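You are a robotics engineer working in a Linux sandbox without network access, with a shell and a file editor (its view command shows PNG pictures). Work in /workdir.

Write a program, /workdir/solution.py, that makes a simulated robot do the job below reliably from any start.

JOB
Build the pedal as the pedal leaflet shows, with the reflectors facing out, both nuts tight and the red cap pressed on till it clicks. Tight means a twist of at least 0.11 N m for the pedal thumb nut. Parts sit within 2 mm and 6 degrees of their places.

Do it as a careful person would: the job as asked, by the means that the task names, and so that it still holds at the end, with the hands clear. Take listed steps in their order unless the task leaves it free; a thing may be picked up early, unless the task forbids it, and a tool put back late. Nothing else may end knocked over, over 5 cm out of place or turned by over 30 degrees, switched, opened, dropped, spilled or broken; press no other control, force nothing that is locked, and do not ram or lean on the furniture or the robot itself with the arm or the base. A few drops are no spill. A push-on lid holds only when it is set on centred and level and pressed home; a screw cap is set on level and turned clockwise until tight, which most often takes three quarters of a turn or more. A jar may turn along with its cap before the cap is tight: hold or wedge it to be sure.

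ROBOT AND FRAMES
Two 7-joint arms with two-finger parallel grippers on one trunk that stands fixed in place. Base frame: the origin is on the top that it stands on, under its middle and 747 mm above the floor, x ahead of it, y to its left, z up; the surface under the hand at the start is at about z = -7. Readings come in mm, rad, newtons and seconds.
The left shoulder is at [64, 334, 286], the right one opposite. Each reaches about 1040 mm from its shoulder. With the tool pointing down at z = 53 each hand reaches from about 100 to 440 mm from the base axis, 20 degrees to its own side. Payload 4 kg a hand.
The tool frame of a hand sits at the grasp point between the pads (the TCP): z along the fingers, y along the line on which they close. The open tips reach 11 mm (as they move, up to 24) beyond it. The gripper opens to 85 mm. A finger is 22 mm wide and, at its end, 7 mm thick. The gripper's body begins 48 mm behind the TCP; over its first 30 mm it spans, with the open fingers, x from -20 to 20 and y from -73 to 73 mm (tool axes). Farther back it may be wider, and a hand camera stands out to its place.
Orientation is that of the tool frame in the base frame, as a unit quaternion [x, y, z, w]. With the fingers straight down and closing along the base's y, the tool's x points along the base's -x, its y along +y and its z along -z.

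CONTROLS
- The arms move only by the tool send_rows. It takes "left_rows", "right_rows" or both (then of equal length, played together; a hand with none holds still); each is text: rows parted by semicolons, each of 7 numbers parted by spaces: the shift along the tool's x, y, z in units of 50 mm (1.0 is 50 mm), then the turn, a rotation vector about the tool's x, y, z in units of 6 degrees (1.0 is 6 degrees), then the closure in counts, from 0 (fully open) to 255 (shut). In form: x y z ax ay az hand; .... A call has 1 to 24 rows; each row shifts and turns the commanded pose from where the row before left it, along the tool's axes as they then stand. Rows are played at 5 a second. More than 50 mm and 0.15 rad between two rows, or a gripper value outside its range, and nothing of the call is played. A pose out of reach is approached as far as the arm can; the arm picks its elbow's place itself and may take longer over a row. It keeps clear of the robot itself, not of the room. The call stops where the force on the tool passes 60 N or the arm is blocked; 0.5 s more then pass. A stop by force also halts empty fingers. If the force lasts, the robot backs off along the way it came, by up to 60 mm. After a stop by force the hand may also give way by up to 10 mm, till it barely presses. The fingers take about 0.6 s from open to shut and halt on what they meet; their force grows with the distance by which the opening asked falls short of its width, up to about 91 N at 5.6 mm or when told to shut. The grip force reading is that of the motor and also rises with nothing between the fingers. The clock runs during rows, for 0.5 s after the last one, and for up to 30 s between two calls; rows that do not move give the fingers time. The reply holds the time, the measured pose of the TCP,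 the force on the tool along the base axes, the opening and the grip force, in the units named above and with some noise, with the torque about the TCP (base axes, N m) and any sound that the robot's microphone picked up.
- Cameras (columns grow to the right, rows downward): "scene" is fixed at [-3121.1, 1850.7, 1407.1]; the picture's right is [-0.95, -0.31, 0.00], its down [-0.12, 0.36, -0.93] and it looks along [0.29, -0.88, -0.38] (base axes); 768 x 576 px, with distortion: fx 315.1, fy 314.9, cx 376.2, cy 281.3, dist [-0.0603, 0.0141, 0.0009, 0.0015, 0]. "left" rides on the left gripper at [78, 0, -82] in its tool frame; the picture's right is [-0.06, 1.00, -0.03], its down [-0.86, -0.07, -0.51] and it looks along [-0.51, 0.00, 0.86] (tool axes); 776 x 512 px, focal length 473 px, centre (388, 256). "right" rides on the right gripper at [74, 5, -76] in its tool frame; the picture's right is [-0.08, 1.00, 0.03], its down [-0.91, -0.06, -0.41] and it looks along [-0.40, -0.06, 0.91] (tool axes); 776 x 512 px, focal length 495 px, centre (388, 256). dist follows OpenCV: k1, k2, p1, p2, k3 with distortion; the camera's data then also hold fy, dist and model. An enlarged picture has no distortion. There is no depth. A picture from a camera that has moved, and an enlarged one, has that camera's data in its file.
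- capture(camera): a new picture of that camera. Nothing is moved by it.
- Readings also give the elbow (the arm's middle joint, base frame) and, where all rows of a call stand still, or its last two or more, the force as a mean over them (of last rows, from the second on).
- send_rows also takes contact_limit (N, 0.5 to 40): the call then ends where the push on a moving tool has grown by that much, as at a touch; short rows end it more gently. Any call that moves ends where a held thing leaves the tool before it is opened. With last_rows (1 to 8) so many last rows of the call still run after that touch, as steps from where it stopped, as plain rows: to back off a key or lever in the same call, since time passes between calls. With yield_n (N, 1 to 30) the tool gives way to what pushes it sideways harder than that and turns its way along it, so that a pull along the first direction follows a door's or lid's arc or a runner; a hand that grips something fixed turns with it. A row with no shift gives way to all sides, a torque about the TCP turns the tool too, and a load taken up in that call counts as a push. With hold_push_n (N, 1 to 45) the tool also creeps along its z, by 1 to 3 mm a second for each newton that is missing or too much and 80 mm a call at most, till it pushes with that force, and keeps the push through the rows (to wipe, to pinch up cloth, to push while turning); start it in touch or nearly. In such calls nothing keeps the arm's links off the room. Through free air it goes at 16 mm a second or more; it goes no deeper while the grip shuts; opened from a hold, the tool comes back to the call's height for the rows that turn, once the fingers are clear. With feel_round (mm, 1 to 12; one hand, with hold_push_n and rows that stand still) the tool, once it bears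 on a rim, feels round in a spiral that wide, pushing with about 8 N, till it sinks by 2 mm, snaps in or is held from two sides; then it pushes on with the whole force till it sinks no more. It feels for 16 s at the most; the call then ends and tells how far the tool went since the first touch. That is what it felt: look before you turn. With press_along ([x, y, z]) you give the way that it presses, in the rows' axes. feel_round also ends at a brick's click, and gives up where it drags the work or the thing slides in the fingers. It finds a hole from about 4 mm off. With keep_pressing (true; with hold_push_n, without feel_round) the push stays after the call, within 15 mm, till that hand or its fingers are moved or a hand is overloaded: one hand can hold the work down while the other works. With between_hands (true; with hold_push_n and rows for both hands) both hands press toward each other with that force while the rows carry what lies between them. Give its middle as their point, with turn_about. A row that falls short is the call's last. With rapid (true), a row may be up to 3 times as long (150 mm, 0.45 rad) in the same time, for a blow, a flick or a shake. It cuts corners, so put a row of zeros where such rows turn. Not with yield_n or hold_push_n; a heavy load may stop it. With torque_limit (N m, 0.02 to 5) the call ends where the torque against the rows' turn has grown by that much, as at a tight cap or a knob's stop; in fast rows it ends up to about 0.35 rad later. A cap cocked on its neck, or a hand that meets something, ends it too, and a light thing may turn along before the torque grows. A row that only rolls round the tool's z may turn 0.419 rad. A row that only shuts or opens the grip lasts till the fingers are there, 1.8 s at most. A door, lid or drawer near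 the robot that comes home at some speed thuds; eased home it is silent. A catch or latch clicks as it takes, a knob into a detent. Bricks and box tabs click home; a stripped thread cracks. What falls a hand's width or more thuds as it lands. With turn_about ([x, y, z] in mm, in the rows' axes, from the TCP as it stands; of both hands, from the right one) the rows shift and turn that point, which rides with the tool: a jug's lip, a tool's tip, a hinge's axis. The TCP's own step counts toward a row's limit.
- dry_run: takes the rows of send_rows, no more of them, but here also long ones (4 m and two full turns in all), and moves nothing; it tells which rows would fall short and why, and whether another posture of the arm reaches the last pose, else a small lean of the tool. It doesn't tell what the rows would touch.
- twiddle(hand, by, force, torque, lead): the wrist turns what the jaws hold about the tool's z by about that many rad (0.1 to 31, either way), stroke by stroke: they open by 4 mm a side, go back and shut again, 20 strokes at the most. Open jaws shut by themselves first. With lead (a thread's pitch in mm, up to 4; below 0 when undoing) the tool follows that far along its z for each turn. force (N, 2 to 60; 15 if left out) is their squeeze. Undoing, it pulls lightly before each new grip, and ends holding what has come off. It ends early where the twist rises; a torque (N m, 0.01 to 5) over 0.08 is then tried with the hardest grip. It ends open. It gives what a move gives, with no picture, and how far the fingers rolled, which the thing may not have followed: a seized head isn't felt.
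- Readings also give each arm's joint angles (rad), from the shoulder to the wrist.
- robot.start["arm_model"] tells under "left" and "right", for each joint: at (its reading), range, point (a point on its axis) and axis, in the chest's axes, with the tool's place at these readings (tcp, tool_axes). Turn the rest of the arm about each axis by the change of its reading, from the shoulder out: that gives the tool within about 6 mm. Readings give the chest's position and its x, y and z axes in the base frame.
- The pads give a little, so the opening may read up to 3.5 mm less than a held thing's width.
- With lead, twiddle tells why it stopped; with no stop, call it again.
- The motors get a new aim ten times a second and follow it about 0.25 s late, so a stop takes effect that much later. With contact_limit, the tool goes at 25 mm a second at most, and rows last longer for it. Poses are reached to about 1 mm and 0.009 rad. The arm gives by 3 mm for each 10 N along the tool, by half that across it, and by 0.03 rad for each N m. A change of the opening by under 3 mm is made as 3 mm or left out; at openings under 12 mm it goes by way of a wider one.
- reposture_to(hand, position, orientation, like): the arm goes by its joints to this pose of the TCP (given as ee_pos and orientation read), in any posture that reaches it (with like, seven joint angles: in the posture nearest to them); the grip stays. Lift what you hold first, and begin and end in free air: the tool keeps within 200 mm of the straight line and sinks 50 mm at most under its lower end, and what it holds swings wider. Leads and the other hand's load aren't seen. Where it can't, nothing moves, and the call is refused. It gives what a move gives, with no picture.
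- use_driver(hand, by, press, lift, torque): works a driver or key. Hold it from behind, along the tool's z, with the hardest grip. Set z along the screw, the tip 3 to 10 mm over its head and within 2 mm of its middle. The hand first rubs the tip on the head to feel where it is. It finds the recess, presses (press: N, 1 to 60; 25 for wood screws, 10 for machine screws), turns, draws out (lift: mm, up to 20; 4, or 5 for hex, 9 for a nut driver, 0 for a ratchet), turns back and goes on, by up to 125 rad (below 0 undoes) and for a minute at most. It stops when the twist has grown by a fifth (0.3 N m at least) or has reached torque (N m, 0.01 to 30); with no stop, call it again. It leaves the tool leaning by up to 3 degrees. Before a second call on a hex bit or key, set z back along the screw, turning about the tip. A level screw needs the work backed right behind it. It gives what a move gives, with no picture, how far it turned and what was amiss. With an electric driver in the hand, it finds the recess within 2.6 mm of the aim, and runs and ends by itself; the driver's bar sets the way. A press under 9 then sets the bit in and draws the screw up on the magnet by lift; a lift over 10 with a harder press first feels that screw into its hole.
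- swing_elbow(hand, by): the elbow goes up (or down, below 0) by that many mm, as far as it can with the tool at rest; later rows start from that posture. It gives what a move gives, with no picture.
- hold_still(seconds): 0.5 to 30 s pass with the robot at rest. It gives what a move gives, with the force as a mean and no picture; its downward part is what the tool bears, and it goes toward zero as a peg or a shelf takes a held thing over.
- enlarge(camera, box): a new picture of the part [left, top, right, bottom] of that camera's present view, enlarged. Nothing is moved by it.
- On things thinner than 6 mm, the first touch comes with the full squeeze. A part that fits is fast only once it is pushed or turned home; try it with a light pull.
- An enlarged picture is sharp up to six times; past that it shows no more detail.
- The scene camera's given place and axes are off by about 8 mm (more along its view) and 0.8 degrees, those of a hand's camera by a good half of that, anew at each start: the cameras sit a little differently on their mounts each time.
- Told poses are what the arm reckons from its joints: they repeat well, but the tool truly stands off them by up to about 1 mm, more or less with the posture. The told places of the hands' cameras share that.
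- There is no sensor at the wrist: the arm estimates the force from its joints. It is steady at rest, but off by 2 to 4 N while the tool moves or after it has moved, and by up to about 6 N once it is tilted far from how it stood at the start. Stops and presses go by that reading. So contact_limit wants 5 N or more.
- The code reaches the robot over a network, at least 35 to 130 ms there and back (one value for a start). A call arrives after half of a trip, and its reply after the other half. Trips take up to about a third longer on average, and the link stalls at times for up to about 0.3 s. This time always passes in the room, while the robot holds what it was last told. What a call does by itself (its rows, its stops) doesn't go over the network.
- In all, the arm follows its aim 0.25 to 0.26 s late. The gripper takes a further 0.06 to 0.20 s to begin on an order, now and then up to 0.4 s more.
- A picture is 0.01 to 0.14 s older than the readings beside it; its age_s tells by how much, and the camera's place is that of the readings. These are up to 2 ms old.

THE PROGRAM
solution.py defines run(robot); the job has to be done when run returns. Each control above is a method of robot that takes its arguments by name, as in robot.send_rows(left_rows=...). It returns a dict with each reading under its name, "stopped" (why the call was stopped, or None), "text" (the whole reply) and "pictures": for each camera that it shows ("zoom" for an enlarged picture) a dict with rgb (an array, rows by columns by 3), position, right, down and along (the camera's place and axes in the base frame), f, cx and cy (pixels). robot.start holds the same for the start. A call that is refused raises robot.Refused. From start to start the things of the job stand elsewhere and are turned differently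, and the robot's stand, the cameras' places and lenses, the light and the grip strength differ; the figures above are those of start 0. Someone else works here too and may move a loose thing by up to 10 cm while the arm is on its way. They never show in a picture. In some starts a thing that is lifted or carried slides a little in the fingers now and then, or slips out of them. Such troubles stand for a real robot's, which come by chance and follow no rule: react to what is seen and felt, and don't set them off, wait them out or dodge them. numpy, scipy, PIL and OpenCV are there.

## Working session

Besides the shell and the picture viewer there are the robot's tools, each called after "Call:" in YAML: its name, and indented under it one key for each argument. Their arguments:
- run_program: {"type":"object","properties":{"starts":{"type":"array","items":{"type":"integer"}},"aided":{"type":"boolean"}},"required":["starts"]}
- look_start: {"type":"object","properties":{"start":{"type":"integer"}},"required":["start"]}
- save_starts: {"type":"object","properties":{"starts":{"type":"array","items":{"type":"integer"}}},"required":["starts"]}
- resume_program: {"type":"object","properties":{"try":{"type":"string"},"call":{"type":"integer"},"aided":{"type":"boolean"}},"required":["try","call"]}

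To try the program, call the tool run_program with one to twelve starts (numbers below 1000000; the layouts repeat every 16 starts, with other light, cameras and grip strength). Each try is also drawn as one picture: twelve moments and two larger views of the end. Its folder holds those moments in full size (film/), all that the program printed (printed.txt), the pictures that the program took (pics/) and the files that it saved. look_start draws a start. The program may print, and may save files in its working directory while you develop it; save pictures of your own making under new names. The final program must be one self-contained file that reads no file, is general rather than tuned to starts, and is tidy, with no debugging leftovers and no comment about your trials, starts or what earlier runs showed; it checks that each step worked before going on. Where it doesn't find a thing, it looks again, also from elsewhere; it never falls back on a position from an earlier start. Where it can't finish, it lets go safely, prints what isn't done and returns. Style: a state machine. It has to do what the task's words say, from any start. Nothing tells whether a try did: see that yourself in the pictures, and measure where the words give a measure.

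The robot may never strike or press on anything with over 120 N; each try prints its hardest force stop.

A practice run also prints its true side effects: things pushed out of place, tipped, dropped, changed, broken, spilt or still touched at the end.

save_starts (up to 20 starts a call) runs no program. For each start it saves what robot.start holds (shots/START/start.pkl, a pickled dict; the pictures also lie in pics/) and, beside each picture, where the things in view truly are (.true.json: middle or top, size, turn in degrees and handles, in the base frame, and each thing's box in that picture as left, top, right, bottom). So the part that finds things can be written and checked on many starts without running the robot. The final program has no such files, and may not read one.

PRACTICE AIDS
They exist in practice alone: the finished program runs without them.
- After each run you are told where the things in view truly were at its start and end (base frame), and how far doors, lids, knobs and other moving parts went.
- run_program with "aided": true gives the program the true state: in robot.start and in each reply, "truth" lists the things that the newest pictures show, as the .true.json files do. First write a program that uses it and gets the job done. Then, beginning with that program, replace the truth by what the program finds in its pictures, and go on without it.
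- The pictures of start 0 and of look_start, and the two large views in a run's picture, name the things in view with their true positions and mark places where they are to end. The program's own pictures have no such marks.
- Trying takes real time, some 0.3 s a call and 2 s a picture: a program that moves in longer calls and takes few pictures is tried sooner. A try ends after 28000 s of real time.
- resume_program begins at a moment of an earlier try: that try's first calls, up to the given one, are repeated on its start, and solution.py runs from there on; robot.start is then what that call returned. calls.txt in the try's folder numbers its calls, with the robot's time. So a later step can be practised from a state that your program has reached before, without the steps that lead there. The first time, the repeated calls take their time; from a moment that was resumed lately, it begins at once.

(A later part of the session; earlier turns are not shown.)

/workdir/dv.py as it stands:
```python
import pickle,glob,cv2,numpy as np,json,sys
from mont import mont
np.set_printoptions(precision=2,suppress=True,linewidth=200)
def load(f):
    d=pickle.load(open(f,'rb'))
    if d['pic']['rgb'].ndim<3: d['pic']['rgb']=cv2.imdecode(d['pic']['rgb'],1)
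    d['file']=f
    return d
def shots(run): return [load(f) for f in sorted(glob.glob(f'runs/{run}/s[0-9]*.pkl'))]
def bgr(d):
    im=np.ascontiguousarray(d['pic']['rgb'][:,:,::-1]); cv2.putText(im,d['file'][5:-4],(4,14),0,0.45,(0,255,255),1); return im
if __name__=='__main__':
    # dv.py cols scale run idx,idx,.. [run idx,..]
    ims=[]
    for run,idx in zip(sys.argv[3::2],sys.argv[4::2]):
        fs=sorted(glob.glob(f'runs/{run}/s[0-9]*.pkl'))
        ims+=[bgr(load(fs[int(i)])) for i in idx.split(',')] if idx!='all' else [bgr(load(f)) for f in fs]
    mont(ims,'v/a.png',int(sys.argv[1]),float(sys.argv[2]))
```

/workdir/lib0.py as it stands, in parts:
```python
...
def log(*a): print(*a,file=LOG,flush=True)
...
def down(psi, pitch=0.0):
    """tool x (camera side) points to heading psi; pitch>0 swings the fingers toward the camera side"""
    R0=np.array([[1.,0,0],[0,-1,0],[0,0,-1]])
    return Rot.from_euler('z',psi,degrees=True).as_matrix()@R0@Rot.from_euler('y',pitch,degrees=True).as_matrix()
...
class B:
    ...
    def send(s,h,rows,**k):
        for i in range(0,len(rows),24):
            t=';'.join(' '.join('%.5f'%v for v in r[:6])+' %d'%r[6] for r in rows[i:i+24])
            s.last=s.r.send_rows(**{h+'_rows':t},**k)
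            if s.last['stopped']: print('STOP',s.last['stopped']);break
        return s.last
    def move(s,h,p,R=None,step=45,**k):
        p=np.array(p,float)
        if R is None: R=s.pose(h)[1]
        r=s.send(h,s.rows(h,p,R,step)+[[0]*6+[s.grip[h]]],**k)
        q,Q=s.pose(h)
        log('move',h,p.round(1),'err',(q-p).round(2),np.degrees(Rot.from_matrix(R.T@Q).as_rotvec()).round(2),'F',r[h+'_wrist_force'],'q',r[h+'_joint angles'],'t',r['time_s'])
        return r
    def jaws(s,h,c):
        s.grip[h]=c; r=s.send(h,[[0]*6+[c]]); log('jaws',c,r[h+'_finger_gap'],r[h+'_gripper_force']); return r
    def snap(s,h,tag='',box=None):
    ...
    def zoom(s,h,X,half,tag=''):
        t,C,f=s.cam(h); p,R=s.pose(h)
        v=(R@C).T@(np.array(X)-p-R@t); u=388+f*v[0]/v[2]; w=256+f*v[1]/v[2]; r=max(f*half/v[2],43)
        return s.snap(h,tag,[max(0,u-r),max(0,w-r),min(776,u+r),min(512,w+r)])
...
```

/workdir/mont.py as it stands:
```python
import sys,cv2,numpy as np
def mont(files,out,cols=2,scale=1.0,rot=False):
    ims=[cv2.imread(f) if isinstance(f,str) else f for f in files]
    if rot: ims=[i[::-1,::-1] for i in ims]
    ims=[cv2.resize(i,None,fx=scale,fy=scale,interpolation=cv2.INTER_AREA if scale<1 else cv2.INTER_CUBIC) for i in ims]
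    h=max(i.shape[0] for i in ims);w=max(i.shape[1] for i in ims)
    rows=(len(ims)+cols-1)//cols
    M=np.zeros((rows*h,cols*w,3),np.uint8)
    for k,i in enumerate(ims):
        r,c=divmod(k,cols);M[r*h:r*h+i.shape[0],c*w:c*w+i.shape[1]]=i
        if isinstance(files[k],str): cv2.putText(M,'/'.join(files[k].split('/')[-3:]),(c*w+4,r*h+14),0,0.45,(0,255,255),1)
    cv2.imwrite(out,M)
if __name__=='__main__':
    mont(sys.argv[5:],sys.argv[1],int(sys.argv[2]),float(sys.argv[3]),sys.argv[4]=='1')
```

```bash
cd /workdir; cut -c1-190 runs/006_start3/log.txt; python3 -c "
from dv import *
S=shots('006_start3')
print([(s['pic']['rgb'].shape,round(s['pic']['f']),s['box'] and [int(v) for v in s['box']],s['pic']['cx'],s['pic']['cy']) for s in S[:6]]); print(S[4]['pic']['along'],S[11]['pic']['along'],S[12]['pic']['along'])
mont([bgr(s)[::-1,::-1] for s in S[:4]],'v/a.png',2,1.0)
mont([bgr(s) for s in S[4:10]+S[13:17]+S[11:13]],'v/b.png',4,0.62)
mont([bgr(s) for s in [S[10],S[17]]],'v/c.png',2,1)
"
```

```text
move left [280. 400. 340.] err [-0.2  0.6  0.6] [ 0.   -0.11  0.23] F [0.3, -1.0, -0.9] q [-0.393, -0.188, -0.059, 1.915, -0.01, 1.415, 0.339] t 6.1
move right [ 300. -290.  330.] err [ 0.1 -0.5 -0.4] [ 0.07 -0.07  0.21] F [1.7, -0.4, -0.2] q [1.513, -0.634, 0.438, 2.217, 0.67, 1.367, 1.881] t 7.7
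move right [ 260. -250.  250.] err [-0.7  0.5  1.1] [-0.08 -0.14 -0.13] F [0.9, -0.7, 0.3] q [1.018, -0.202, 0.524, 2.206, 0.113, 1.117, -0.026] t 12.7
move right [ 197.6 -183.3  156.7] err [-0.15 -0.39 -0.19] [ 0.08  0.14 -0.13] F [0.0, 0.1, 0.8] q [1.124, -0.014, 0.314, 2.456, 0.005, 0.698, -0.288] t 14.1
move right [ 184.5 -328.4  158.5] err [ 9.72 71.34  3.04] [ 0.39 -1.44 -0.27] F [0.3, -2.0, 0.7] q [2.011, -0.492, 1.08, 2.55, 0.524, 0.93, -0.799] t 20.2
move right [ 298.1 -237.8  162.2] err [2.33 2.18 0.86] [ 0.27 -1.47 -0.13] F [0.1, -0.6, 1.0] q [2.33, -0.538, 1.587, 2.297, 0.653, 0.974, -0.635] t 21.7
move right [ 250.1 -309.8  162.2] err [-0.57 -0.02 -0.44] [0.16 0.28 0.2 ] F [1.5, -0.5, 0.0] q [1.885, -0.658, 1.199, 2.487, 0.716, 1.052, -0.656] t 22.9
move right [ 339.6 -234.3  159.7] err [ 0.35  0.11 -0.29] [0.08 0.14 0.2 ] F [1.1, -1.1, -1.0] q [2.384, -0.646, 1.623, 2.225, 0.773, 1.031, -0.691] t 24.3
move right [ 248.2 -175.7  161.6] err [ 9.04 -5.55  1.12] [-0.38 -2.03 -0.02] F [1.0, -2.0, -0.6] q [2.149, -0.302, 1.218, 2.527, 0.688, 0.616, -0.941] t 25.7
move right [ 260. -150.  250.] err [-0.1 -0.3  0.3] [ 0.34 -0.11 -0.34] F [0.4, -1.3, 0.9] q [2.203, -0.243, 1.279, 2.107, 0.253, 1.114, -1.04] t 27.5
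move right [293.4  -5.4 259.9] err [ 0.71 -0.26 -1.23] [-0.4   0.04  0.06] F [1.8, -1.1, 1.0] q [0.948, 0.574, 0.382, 1.395, -0.429, 1.693, -0.415] t 31.1
move right [ 260. -300.  280.] err [-2.   0.3 -1. ] [0.11 0.23 0.23] F [0.8, -0.2, 0.5] q [0.876, -0.3, 0.531, 2.162, 0.159, 1.239, -0.422] t 33.6
move left [180.7 210.7 168.9] err [19.07 36.94 33.14] [ 1.84 -2.93 -7.54] F [-1.2, -0.7, -1.0] q [-0.328, -0.487, -0.414, 2.532, -0.372, 0.904, 0.712] t 36.0
move left [250.3 270.4 183.4] err [ 0.69 -0.63 -0.14] [0.01 0.1  0.08] F [-0.8, 0.3, -0.8] q [-0.134, 0.01, -0.66, 2.332, 0.199, 0.899, 0.916] t 38.4
move left [255.7 293.6 183.4] err [-0.49  0.23 -0.04] [-0.02  0.26 -0.24] F [0.3, 0.8, -1.8] q [-0.353, -0.072, -0.244, 2.402, -0.25, 0.843, -1.297] t 44.5
move left [255.  235.  165.9] err [-0.4   0.08  0.54] [-0.08  0.03 -0.01] F [-1.1, 0.2, -0.9] q [0.129, 0.188, -0.681, 2.278, 0.37, 0.946, -2.634] t 46.8
move left [260. 200. 280.] err [-0.1  0.2 -0.3] [-0.32  0.32 -0.16] F [-0.2, -0.6, -1.1] q [0.403, -0.127, -0.138, 2.066, -0.026, 1.203, 1.04] t 52.9
move left [215. 140. 150.] err [3.3 3.5 7.9] [8.34 3.59 6.34] F [0.4, -0.7, -0.1] q [-0.49, 0.499, -0.377, 2.529, -0.927, 0.819, -0.281] t 59.1
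move left [260. 200. 280.] err [-0.5  1.  -0.1] [-0.07  0.12  0.39] F [0.1, -0.4, 0.0] q [-0.618, 0.18, -0.283, 2.208, -0.654, 1.41, -0.62] t 60.7
jaws 0 85.2 0.0
jaws 40 72.5 0.1
jaws 80 58.3 0.0
jaws 120 45.1 0.0
jaws 160 31.2 0.1
jaws 200 18.4 0.1
jaws 220 11.2 0.1
jaws 240 4.8 0.1
jaws 255 0.0 62.9
[((512, 776, 3), 550, [237, 47, 667, 478], 315.1, 248.3), ((512, 776, 3), 1197, [489, 144, 687, 342], -129.2, 289.6), ((512, 776, 3), 1268, [376, 176, 563, 363], 164.9, 219.0), ((512, 776, 3), 1339, [265, 207, 442, 384], 487.8, 141.7), ((512, 776, 3), 2756, [344, 120, 430, 206], 394.0, 809.7), ((512, 776, 3), 1782, [455, 175, 588, 308], -125.9, 311.8)]
[-0.41 -0.23 -0.88] [-0.84 -0.08 -0.53] [-0.84 -0.08 -0.53]
```

View /workdir/v/a.png

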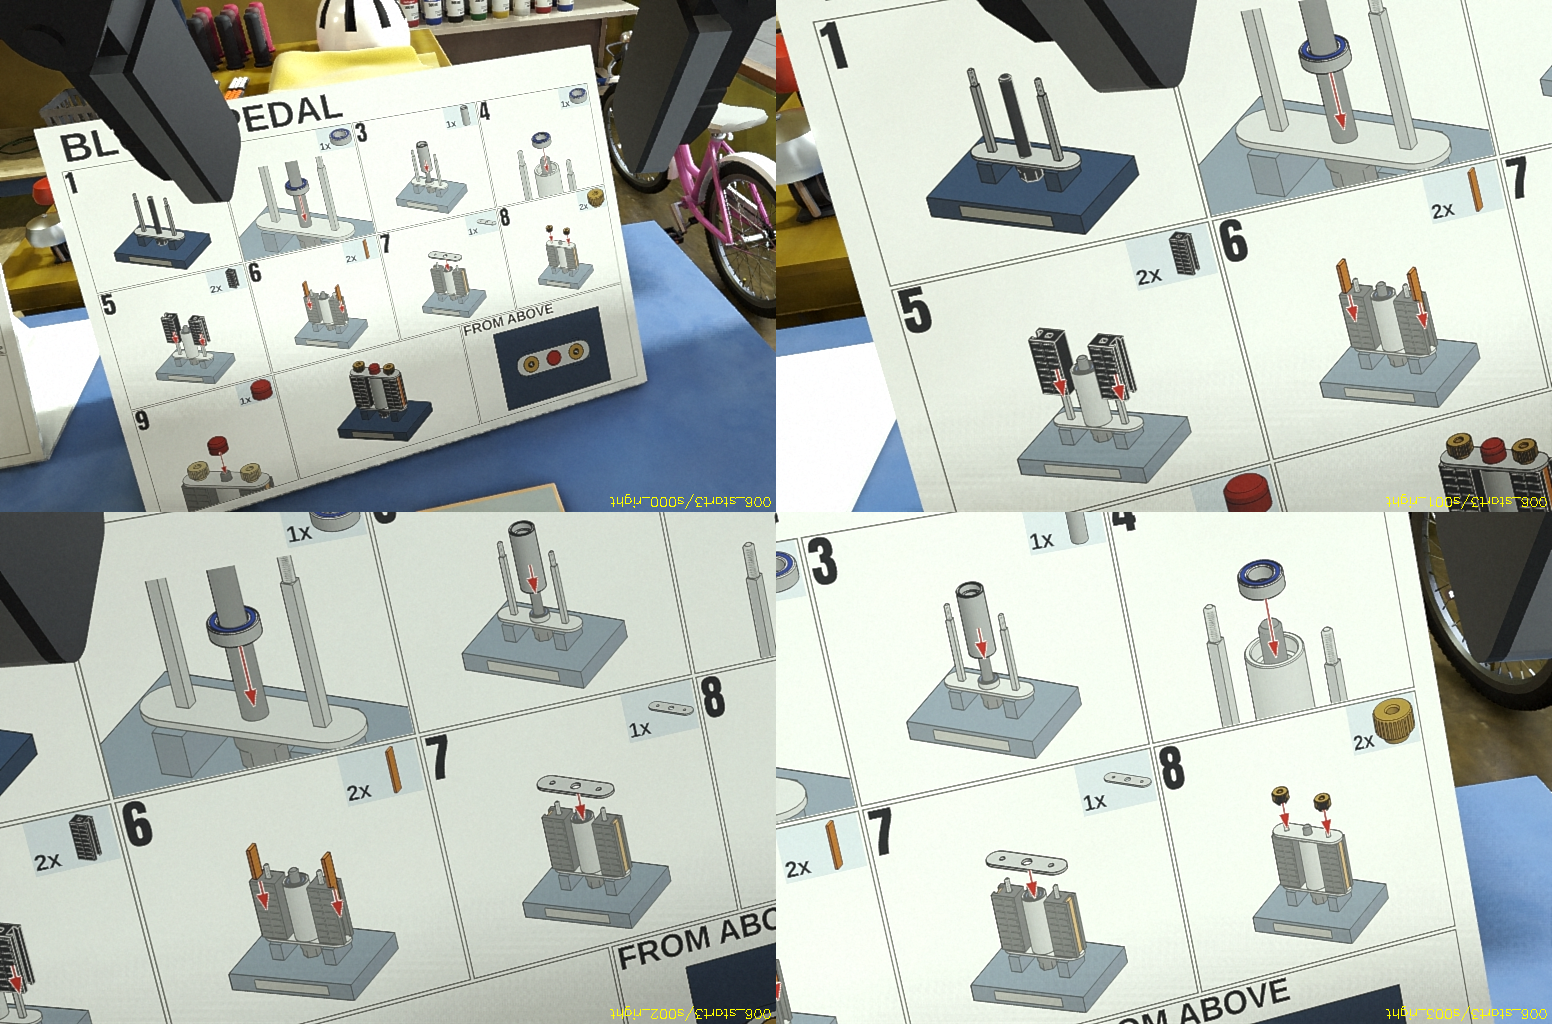

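View /workdir/v/b.png

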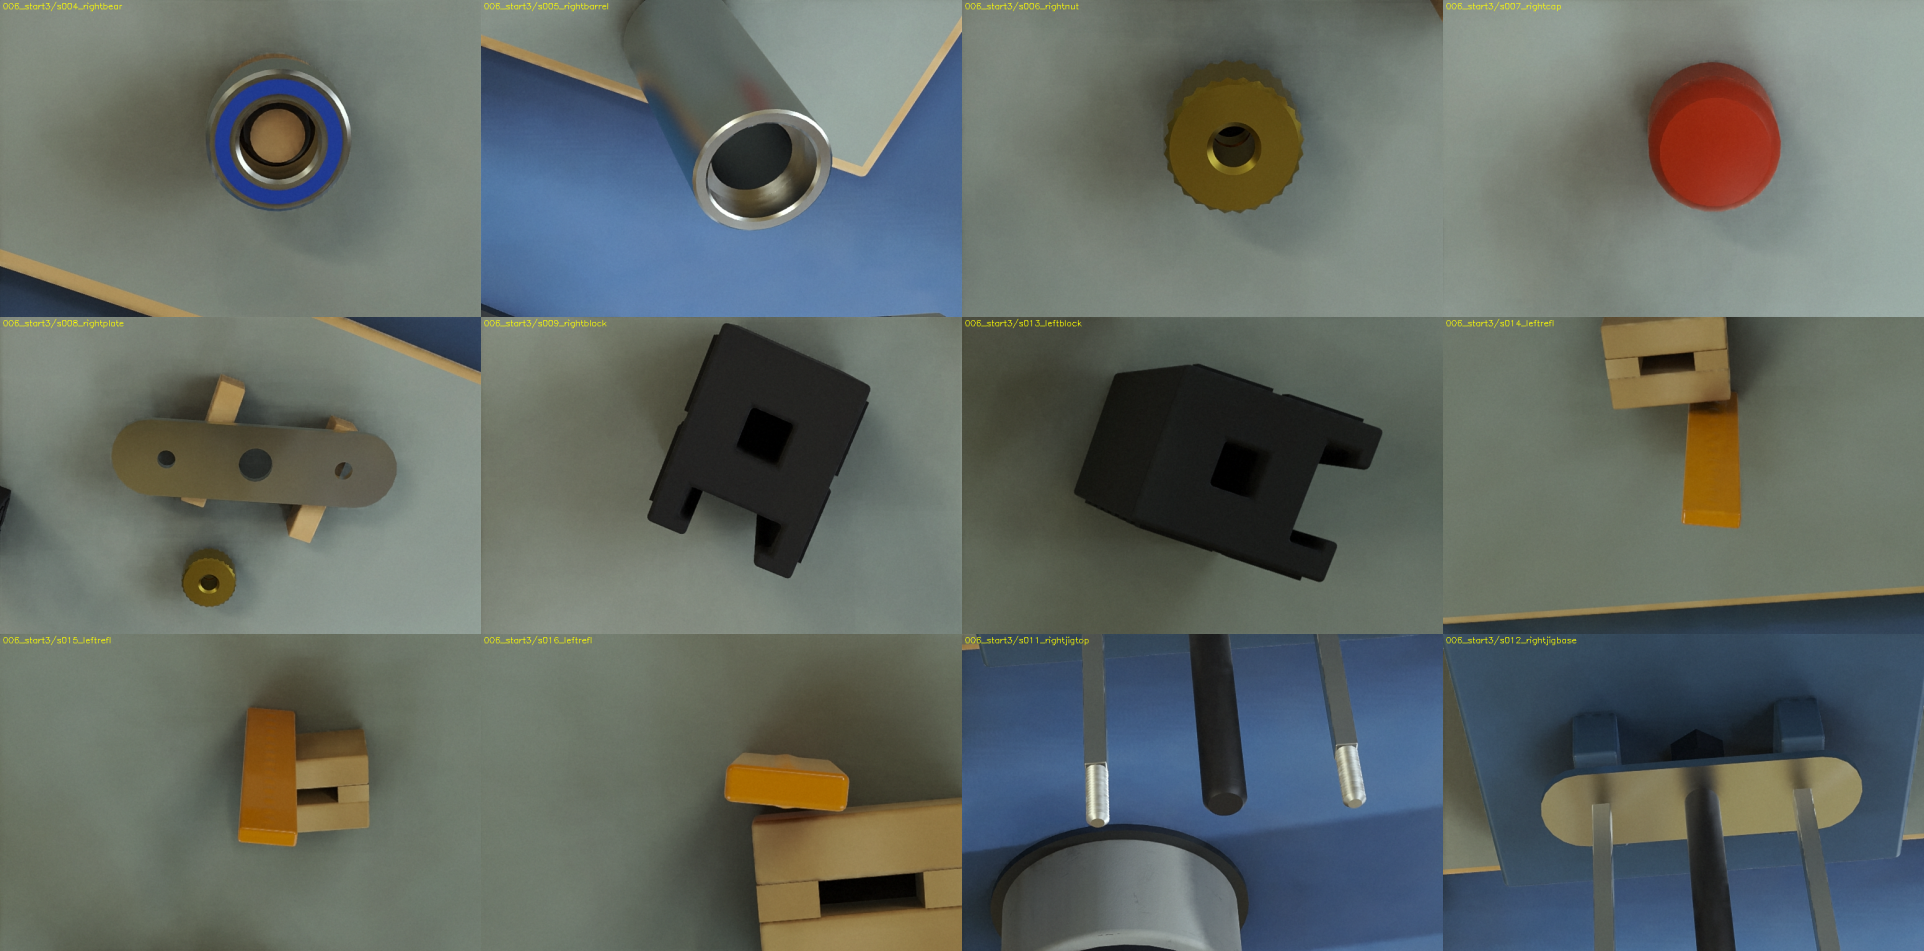

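View /workdir/v/c.png

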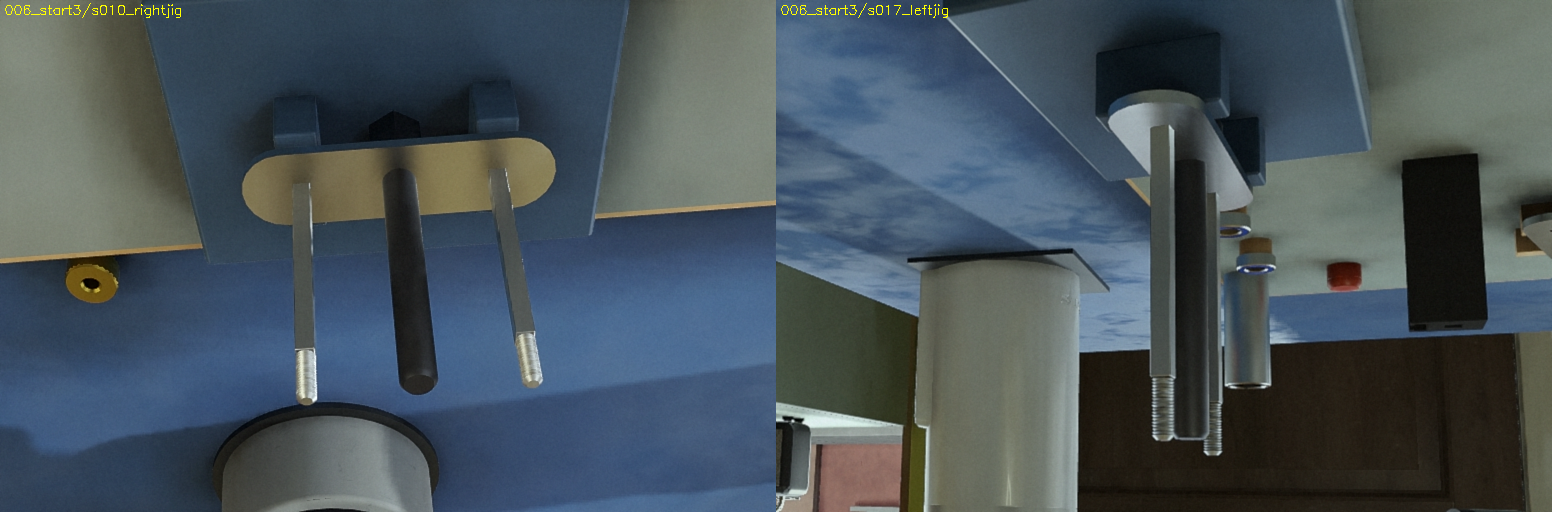

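```bash
cd /workdir; cat lib0.py > solution.py; cat >> solution.py <<'E'
def short(r,h): return '%s %s F%s T%s gap %s gf %s t%s %s'%(r[h+'_ee_pos'],r[h+'_orientation'],r[h+'_wrist_force'],r[h+'_ft_torque'],r[h+'_finger_gap'],r[h+'_gripper_force'],r['time_s'],[l for l in r['text'].split('\n') if not l.startswith(('left_','right_','chest','time_s')) and 'joints allow' not in l])
def run(robot):
    b=B(robot)
    b.move('right',[330,-520,340],down(0,0))
    h='left'
    b.move(h,[260,0,330],down(-84,0))
    b.move(h,[210,-178,120],down(-84,0)); log(short(b.last,h))
    for i in range(2): log('still',short(b.send(h,[[0]*7]*2),h))
    for i in range(6): log('x+.3',short(b.send(h,[[0.3/50]+[0]*6,[0]*7]),h))
    for i in range(6): log('x-.3',short(b.send(h,[[-0.3/50]+[0]*6,[0]*7]),h))
    for i in range(2):
        log('z+20',short(b.send(h,[[0,0,.4]+[0]*4,[0]*7]),h))
        log('z-20',short(b.send(h,[[0,0,-.4]+[0]*4,[0]*7]),h))
    for i in range(4): b.move(h,[210,-178,100],down(-84,0))
    b.zoom(h,[210,-178,22],15)
    b.move(h,[210,-178,34],down(-84,0),step=15); b.snap(h)
    for c in (100,160): b.jaws(h,c); b.snap(h)
    b.jaws(h,205); b.snap(h); log(short(b.last,h))
    b.move(h,[210,-178,170],down(-84,0),step=20)
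    b.move(h,[213,-18,155],down(-84,0)); b.move(h,[213,-18,150],down(-84,0)); b.snap(h)
    b.move(h,[213,-18,115],down(-84,0),step=2,contact_limit=8); log(short(b.last,h)); b.snap(h)
    if b.last['stopped']:
        log(short(b.send(h,[[0]*6+[205]]*10,hold_push_n=8,feel_round=4),h)); b.snap(h)
    b.jaws(h,170); log(short(b.last,h)); r=b.snap(h); log([t for t in r['truth'] if 'bearing' in t['name'] or 'jig' in t['name']])
    log(robot.dry_run(left_rows='0 0 -2 0 0 0 0;0 2 0 0 0 0 0;0 2 0 0 0 0 0'))
    log(robot.dry_run(left_rows='0 0 -2 0 0 0 0;0 -2 0 0 0 0 0'))
E
```

```text
(no output)
```

Call:
run_program:
  starts: [3]
  aided: true

```text
start 3: the program ran to its end; ended at 53 s after 47 calls; force stops 0; side effects: none; picture: runs/007_start3/film.png
truly, at the start (base frame, mm): rubber tread block middle [292.0, -152.0, 41.0], turned -177.0 degrees; pedal end plate middle [352.0, -229.0, 23.0], turned 112.0 degrees; pedal thumb nut middle [308.0, -234.0, 16.0], turned 97.0 degrees; cassette leaflet middle [556.0, 249.0, 123.0], turned -84.0 degrees; pedal leaflet middle [546.0, -244.0, 123.0], turned -77.0 degrees; pedal board middle [268.0, -12.0, 11.0], turned -84.0 degrees; pedal spindle in its jig middle [213.0, -18.0, 69.0], turned -84.0 degrees
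truly, at the end (base frame, mm): pedal bearing middle [213.0, -18.0, 53.0], turned 88.0 degrees; pedal bearing middle [217.0, -248.0, 20.0], turned -73.0 degrees; pedal barrel middle [207.0, -317.0, 41.0], turned 6.0 degrees; pedal end plate middle [352.0, -229.0, 23.0], turned 112.0 degrees; pedal thumb nut middle [308.0, -234.0, 16.0], turned 97.0 degrees; dust cap middle [260.0, -306.0, 16.0], turned -45.0 degrees; pedal spindle in its jig middle [213.0, -18.0, 69.0], turned -84.0 degrees; pedal board middle [268.0, -12.0, 11.0], turned -84.0 degrees; hub in its jig middle [354.0, -3.0, -158.0], turned -84.0 degrees; cassette board middle [400.0, 1.0, -224.0], turned -84.0 degrees; pedal leaflet middle [546.0, -244.0, 123.0], turned -77.0 degrees; cassette leaflet middle [556.0, 249.0, 123.0], turned -84.0 degrees
STOP stopped in row 8 (left hand): the force on the tool changed by as much as was asked; the commanded pose now lies on the row's line, as far along as the tool got
STOP stopped in row 10 (left hand): it sank and bears again, or is held from two sides; the commanded pose is now the measured one
```

```bash
cd /workdir; cut -c1-700 runs/007_start3/log.txt; python3 dv.py 3 0.75 007_start3 all
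```

```text
move right [ 330. -520.  340.] err [0.4 0.4 0.2] [ 0.    0.   -0.34] F [0.0, -0.2, 0.9] q [1.218, -0.106, 1.759, 1.73, 0.106, 1.393, 0.529] t 6.1
move left [260.   0. 330.] err [-0.6  0.4 -0.3] [ 0.09 -0.24  0.09] F [-0.9, 1.5, -0.7] q [0.67, 0.216, -0.447, 1.564, 0.098, 1.388, 0.34] t 9.5
move left [ 210. -178.  120.] err [ 0.4 -0.9  0.5] [ 0.17 -0.15  0.09] F [-0.3, 0.7, -1.7] q [1.063, 0.74, -0.384, 1.459, 0.309, 1.002, -0.054] t 11.6
[210.4, -178.9, 120.5] [0.743, -0.67, 0.0, -0.002] F[-0.3, 0.7, -1.7] T[-0.14, 0.0, 0.07] gap 85.2 gf 0.1 t11.6 []
still [210.4, -178.9, 120.4] [0.743, -0.67, 0.0, -0.001] F[-0.4, 0.9, -1.9] T[-0.17, -0.01, 0.07] gap 85.2 gf 0.0 t12.5 []
still [210.4, -178.9, 120.4] [0.743, -0.67, 0.0, -0.001] F[-0.2, 0.7, -1.9] T[-0.13, 0.03, 0.07] gap 85.2 gf 0.1 t13.5 []
x+.3 [210.4, -178.9, 120.5] [0.743, -0.67, 0.0, -0.001] F[-0.1, 0.5, -1.9] T[-0.12, 0.03, 0.08] gap 85.2 gf 0.0 t14.4 []
x+.3 [210.6, -179.7, 120.4] [0.743, -0.67, 0.0, -0.001] F[-0.3, 0.1, -2.0] T[-0.11, 0.03, 0.04] gap 85.2 gf 0.0 t15.4 []
x+.3 [210.6, -179.7, 120.4] [0.743, -0.67, 0.0, -0.001] F[-0.5, 0.2, -2.0] T[-0.11, 0.02, 0.04] gap 85.2 gf 0.2 t16.3 []
x+.3 [210.6, -179.7, 120.4] [0.743, -0.67, 0.0, -0.001] F[-0.3, 0.1, -1.8] T[-0.09, 0.04, 0.04] gap 85.2 gf 0.0 t17.3 []
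x+.3 [210.6, -179.7, 120.4] [0.743, -0.67, 0.0, -0.001] F[-0.3, 0.2, -2.0] T[-0.12, 0.04, 0.03] gap 85.2 gf 0.1 t18.2 []
x+.3 [210.4, -181.1, 120.3] [0.743, -0.67, 0.0, -0.001] F[-0.4, 0.6, -1.3] T[-0.1, 0.04, 0.0] gap 85.2 gf 0.1 t19.1 []
x-.3 [210.4, -181.2, 120.4] [0.743, -0.67, 0.0, -0.001] F[-0.1, 0.9, -1.3] T[-0.14, 0.07, 0.0] gap 85.2 gf 0.0 t20.1 []
x-.3 [210.9, -179.7, 120.4] [0.743, -0.67, 0.0, -0.001] F[-1.1, 0.5, -1.5] T[-0.07, -0.16, -0.07] gap 85.2 gf 0.1 t21.0 []
x-.3 [210.9, -179.7, 120.3] [0.743, -0.67, 0.0, -0.001] F[-1.3, 0.5, -1.3] T[-0.06, -0.19, -0.08] gap 85.2 gf 0.1 t22.0 []
x-.3 [210.9, -179.7, 120.3] [0.743, -0.67, 0.0, -0.001] F[-1.2, 0.8, -1.3] T[-0.1, -0.18, -0.08] gap 85.2 gf 0.1 t22.9 []
x-.3 [210.9, -179.7, 120.3] [0.743, -0.67, 0.0, -0.001] F[-1.2, 0.5, -1.3] T[-0.06, -0.18, -0.07] gap 85.2 gf 0.0 t23.9 []
x-.3 [210.3, -178.8, 120.2] [0.743, -0.67, 0.0, -0.001] F[-0.7, -0.7, -1.6] T[0.09, -0.07, -0.03] gap 85.2 gf 0.1 t24.8 []
z+20 [210.7, -178.7, 100.4] [0.743, -0.67, 0.0, -0.001] F[-1.0, 0.0, -1.6] T[-0.15, -0.05, 0.08] gap 85.2 gf 0.0 t25.7 []
z-20 [210.6, -179.1, 120.5] [0.743, -0.67, 0.001, -0.001] F[-0.1, 0.2, -0.9] T[-0.08, -0.05, -0.02] gap 85.2 gf 0.0 t26.7 []
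z+20 [210.3, -178.7, 100.5] [0.743, -0.67, 0.0, -0.001] F[-0.9, 0.1, -0.3] T[-0.21, -0.11, -0.06] gap 85.2 gf 0.0 t27.8 []
z-20 [210.5, -178.8, 120.2] [0.743, -0.67, 0.0, -0.001] F[-0.5, 0.3, -0.1] T[-0.11, 0.0, -0.1] gap 85.2 gf 0.1 t28.7 []
move left [ 210. -178.  100.] err [0.2 0.2 0. ] [-0.33  0.14  0.16] F [-0.1, 0.2, -1.2] q [1.058, 0.766, -0.379, 1.487, 0.314, 0.946, -0.056] t 29.6
move left [ 210. -178.  100.] err [-0.7 -0.7  0.2] [ 0.24  0.09 -0.32] F [0.2, -0.7, -0.5] q [1.07, 0.764, -0.37, 1.485, 0.318, 0.949, -0.073] t 30.6
move left [ 210. -178.  100.] err [ 0.3 -0.1  0. ] [0.08 0.09 0.09] F [0.1, -0.6, -0.6] q [1.066, 0.766, -0.374, 1.485, 0.319, 0.949, -0.063] t 31.5
move left [ 210. -178.  100.] err [ 0.3 -0.2  0. ] [0.24 0.09 0.09] F [0.2, -0.6, -0.4] q [1.066, 0.766, -0.374, 1.485, 0.319, 0.949, -0.063] t 32.5
move left [ 210. -178.   34.] err [-1.1 -0.3  2.1] [ 0.33 -0.14 -0.32] F [-2.4, -1.5, 3.8] q [1.094, 0.862, -0.33, 1.529, 0.354, 0.812, -0.103] t 34.3
jaws 100 52.4 0.1
jaws 160 31.2 0.0
jaws 205 18.4 20.8
[209.4, -177.4, 33.7] [0.745, -0.667, -0.003, 0.0] F[-0.6, 0.0, -1.3] T[-0.01, -0.03, -0.01] gap 18.4 gf 20.8 t37.9 []
move left [ 210. -178.  170.] err [-0.3  1.   0.8] [-0.16 -0.01  0.16] F [-1.1, -0.8, -1.2] q [1.049, 0.675, -0.405, 1.401, 0.274, 1.119, -0.023] t 40.1
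move left [213. -18. 155.] err [ 0.8  0.6 -0.4] [-0.17  0.15  0.16] F [-1.5, 0.7, -1.0] q [0.813, 0.408, -0.445, 1.944, 0.227, 0.838, 0.091] t 41.7
move left [213. -18. 150.] err [-0.1 -1.1 -0.1] [ 0.09 -0.08 -0.16] F [0.1, 0.1, -1.8] q [0.831, 0.417, -0.436, 1.946, 0.239, 0.829, 0.068] t 42.6
move left [213. -18. 115.] err [-0.5 -1.1 26.8] [ 0.09 -0.24 -0.16] F [-0.2, 1.0, -0.9] q [0.836, 0.433, -0.431, 1.958, 0.248, 0.803, 0.058] t 44.8
[212.5, -19.1, 141.8] [0.744, -0.668, -0.001, -0.002] F[-0.2, 1.0, -0.9] T[-0.21, 0.07, 0.02] gap 18.4 gf 21.0 t44.8 ["stopped in row 8 (left hand): the force on the tool changed by as much as was asked; the commanded pose now lies on the row's line, as far along as the tool got"]
[212.8, -16.8, 77.6] [0.743, -0.669, 0.0, 0.002] F[-0.3, -0.5, 1.5] T[0.08, 0.04, 0.06] gap 18.4 gf 20.7 t52.0 ['the left tool went since the first touch: [0.3, 2.0, -64.4]', 'stopped in row 10 (left hand): it sank and bears again, or is held from two sides; the commanded pose is now the measured one']
jaws 170 28.3 0.2
[212.8, -16.9, 77.6] [0.743, -0.669, 0.0, 0.002] F[-0.3, -0.7, 0.6] T[0.08, 0.01, 0.07] gap 28.3 gf 0.2 t53.0 []
[{'name': 'pedal bearing', 'centre': [213.0, -18.0, 53.0], 'size': [19.0, 19.0, 6.0], 'yaw': 88.0, 'tilt': 0, 'foot_top_z': [50.0, 57.0]}, {'name': 'pedal spindle in its jig', 'centre': [213.0, -18.0, 69.0], 'size': [129.0, 90.0, 119.0], 'yaw': -84.0, 'tilt': 0, 'foot_top_z': [9.0, 128.0]}, {'name': 'hub in its jig', 'centre': [354.0, -3.0, -158.0], 'size': [111.0, 89.0, 137.0], 'yaw': -84.0, 'tilt': 0, 'foot_top_z': [-227.0, -89.0]}]
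{'stopped': None, 'text': 'every row is in reach', 'every row is in reach': '', 'truth': [{'name': 'pedal bearing', 'centre': [213.0, -18.0, 53.0], 'size': [19.0, 19.0, 6.0], 'yaw': 88.0, 'tilt': 0, 'foot_top_z': [50.0, 57.0]}, {'name': 'rubber tread block', 'centre': [292.0, -152.0, 41.0], 'size': [26.0, 20.0, 64.0], 'yaw': -177.0, 'tilt': 0, 'foot_top_z': [9.0, 73.0]}, {'name': 'pedal end plate', 'centre': [352.0, -229.0, 23.0], 'size': [88.0, 24.0, 3.0], 'yaw': 112.0, 'tilt': 0, 'foot_top_z': [21.0, 24.0]}, {'name': 'pedal thumb nut', 'centre': [308.0, -234.0, 16.0], 'size': [19.0, 19.0, 14.0], 'yaw': 97.0, 'tilt': 0, 'foot_top_z': [9.0, 23.0]}, {'name': 'pedal spindle in its jig', 'centr
{'stopped': None, 'text': 'every row is in reach', 'every row is in reach': '', 'truth': [{'name': 'pedal bearing', 'centre': [213.0, -18.0, 53.0], 'size': [19.0, 19.0, 6.0], 'yaw': 88.0, 'tilt': 0, 'foot_top_z': [50.0, 57.0]}, {'name': 'rubber tread block', 'centre': [292.0, -152.0, 41.0], 'size': [26.0, 20.0, 64.0], 'yaw': -177.0, 'tilt': 0, 'foot_top_z': [9.0, 73.0]}, {'name': 'pedal end plate', 'centre': [352.0, -229.0, 23.0], 'size': [88.0, 24.0, 3.0], 'yaw': 112.0, 'tilt': 0, 'foot_top_z': [21.0, 24.0]}, {'name': 'pedal thumb nut', 'centre': [308.0, -234.0, 16.0], 'size': [19.0, 19.0, 14.0], 'yaw': 97.0, 'tilt': 0, 'foot_top_z': [9.0, 23.0]}, {'name': 'pedal spindle in its jig', 'centr
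```

View /workdir/v/a.png

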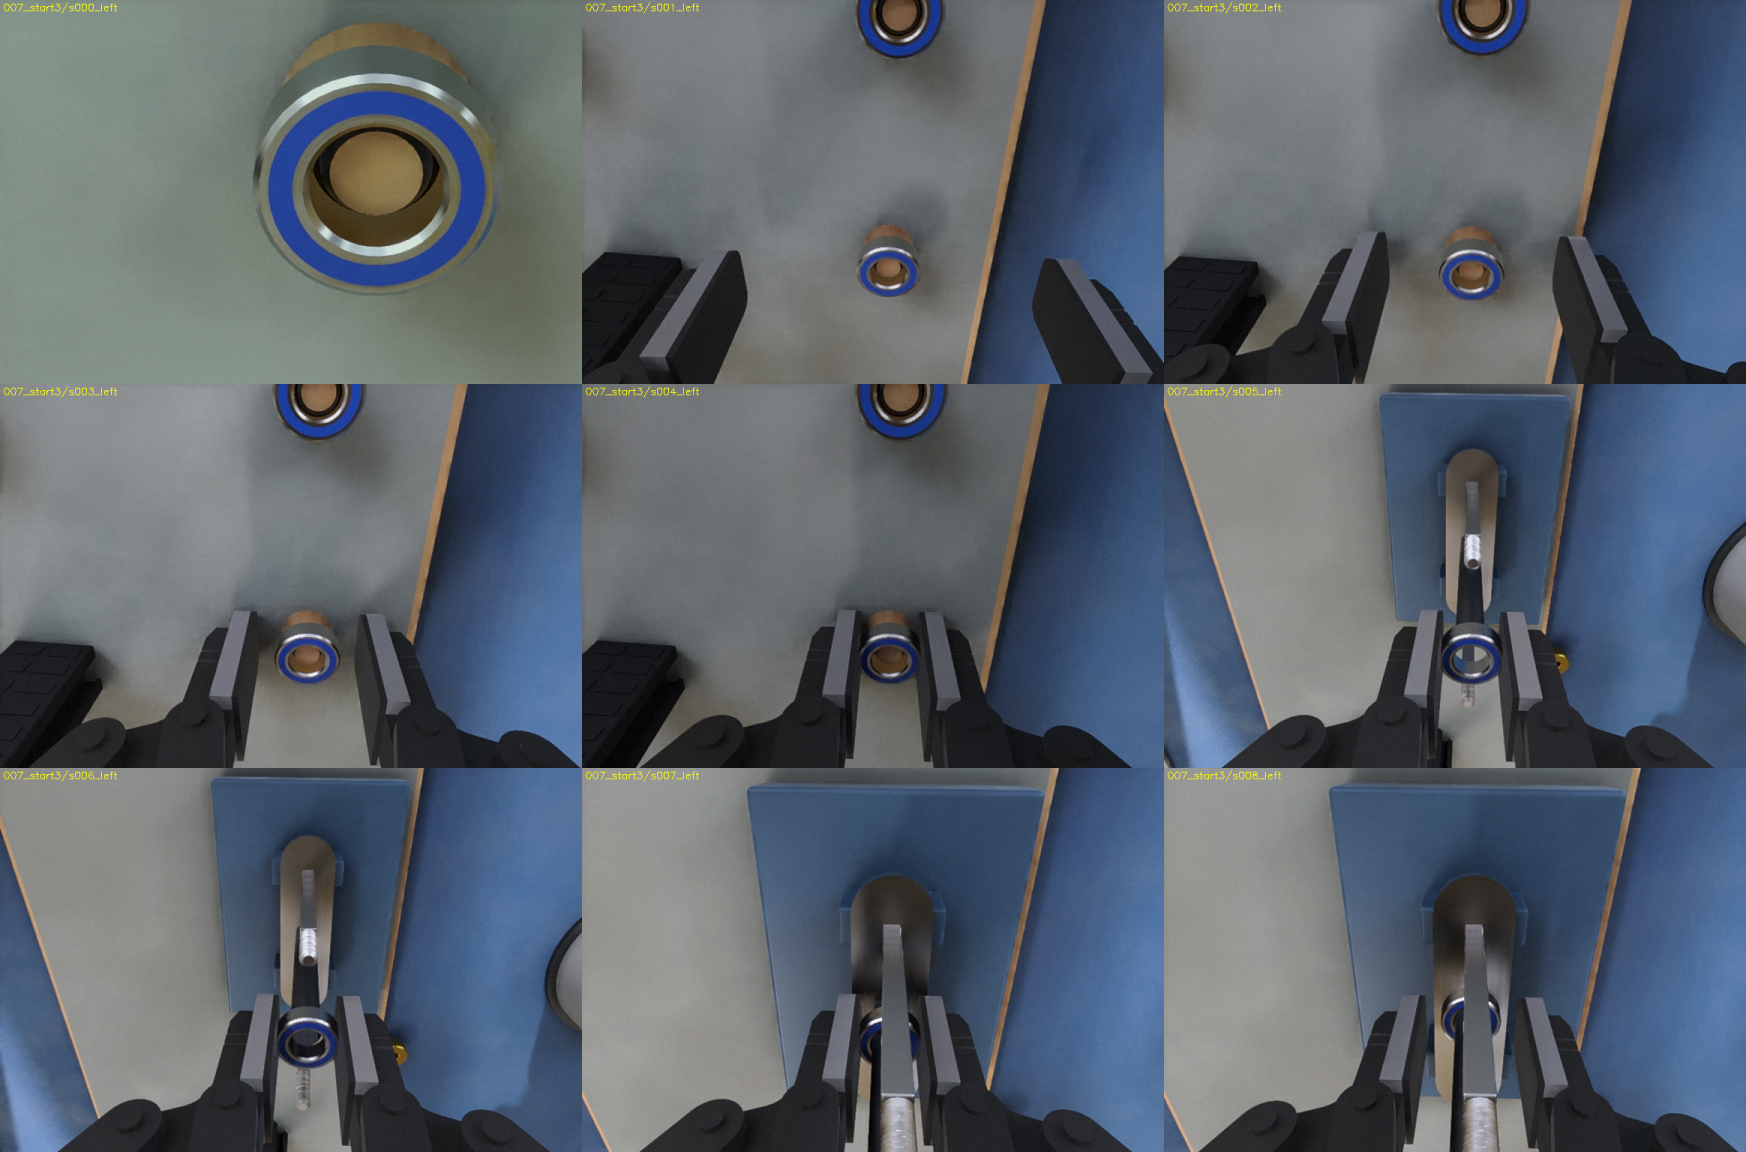

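```bash
cd /workdir; cat lib0.py > solution.py; cat >> solution.py <<'E'
def run(robot):
    b=B(robot); D=[]
    b.move('right',[330,-520,340],down(0,0))
    h='left'
    b.move(h,[260,0,330],down(-90,0))
    b.move(h,[213,-18,200],down(-90,0))
    c=np.zeros(6)
    def step(tag,d,n=1,still=1,**k):
        nonlocal c
        d=np.array(d,float); c=c+d
        r=b.send(h,[list(d[:3]/50/n)+list(d[3:]/6/n)+[0]]*n+[[0]*7]*still,**k)
        D.append((tag,c.copy(),r[h+'_ee_pos'],r[h+'_orientation'],r[h+'_joint angles'],r[h+'_wrist_force']))
    step('0',[0]*6)
    for ax in (0,1,2):
        for sg in (1,-1):
            for i in range(14): step('ax%d'%ax,np.eye(6)[ax]*0.25*sg)
    for sg in (1,-1):
        for i in range(10): step('rz',np.eye(6)[5]*0.15*sg)
    rng=np.random.default_rng(0)
    for i in range(20):
        t=np.r_[rng.uniform(-3,3,2),0,0,0,0]; step('rnd',t-c)
    for i in range(14):
        t=np.r_[rng.uniform(-3,3,2),-10,0,0,0]; step('up',t-c); step('dn',[0,0,10,0,0,0],n=5)
    for i in range(20): step('creep',[0,0,1,0,0,0])
    for i in range(20): step('creepup',[0,0,-1,0,0,0],contact_limit=10)
    pickle.dump(D,open('D.pkl','wb'))
E
cat > plot.py <<'E'
import numpy as np,cv2
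def plot(series,out,W=1400,H=260):
    ims=[]
    for name,ys in series:
        im=np.full((H,W,3),255,np.uint8); lo=min(np.min(y) for y in ys);hi=max(np.max(y) for y in ys)+1e-9
        f=lambda v:int(H-10-(v-lo)/(hi-lo)*(H-20))
        st=10**np.floor(np.log10((hi-lo)/2)); st*= 5 if (hi-lo)/st>15 else 1
        for g in np.arange(np.ceil(lo/st)*st,hi,st): cv2.line(im,(0,f(g)),(W,f(g)),(220,220,220)); cv2.putText(im,'%.2g'%g,(0,f(g)),0,.4,(0,0,0))
        for y,c in zip(ys,[(0,0,255),(0,160,0),(255,0,0),(0,0,0)]):
            P=np.array([(int(40+i*(W-50)/len(y)),f(v)) for i,v in enumerate(y)]); cv2.polylines(im,[P],False,c,1,cv2.LINE_AA)
            for p in P: cv2.circle(im,tuple(int(v) for v in p),2,c,-1)
        cv2.putText(im,name,(60,15),0,.5,(0,0,0)); ims.append(im)
    cv2.imwrite(out,np.vstack(ims))
E
```

```text
(no output)
```

Call:
run_program:
  starts: [3]

```text
start 3: the program ran to its end; ended at 204 s after 197 calls; force stops 0; side effects: none; picture: runs/008_start3/film.png
truly, at the start (base frame, mm): rubber tread block middle [292.0, -152.0, 41.0], turned -177.0 degrees; pedal end plate middle [352.0, -229.0, 23.0], turned 112.0 degrees; pedal thumb nut middle [308.0, -234.0, 16.0], turned 97.0 degrees; cassette leaflet middle [556.0, 249.0, 123.0], turned -84.0 degrees; pedal leaflet middle [546.0, -244.0, 123.0], turned -77.0 degrees; pedal board middle [268.0, -12.0, 11.0], turned -84.0 degrees; pedal spindle in its jig middle [213.0, -18.0, 69.0], turned -84.0 degrees
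truly, at the end (base frame, mm): pedal bearing middle [210.0, -178.0, 20.0], turned 91.0 degrees; pedal bearing middle [217.0, -248.0, 20.0], turned -73.0 degrees; pedal barrel middle [207.0, -317.0, 41.0], turned 6.0 degrees; pedal end plate middle [352.0, -229.0, 23.0], turned 112.0 degrees; pedal thumb nut middle [308.0, -234.0, 16.0], turned 97.0 degrees; dust cap middle [260.0, -306.0, 16.0], turned -45.0 degrees; pedal spindle in its jig middle [213.0, -18.0, 69.0], turned -84.0 degrees; pedal board middle [268.0, -12.0, 11.0], turned -84.0 degrees; pedal leaflet middle [546.0, -244.0, 123.0], turned -77.0 degrees; hub in its jig middle [354.0, -3.0, -158.0], turned -84.0 degrees; cassette leaflet middle [556.0, 249.0, 123.0], turned -84.0 degrees
```

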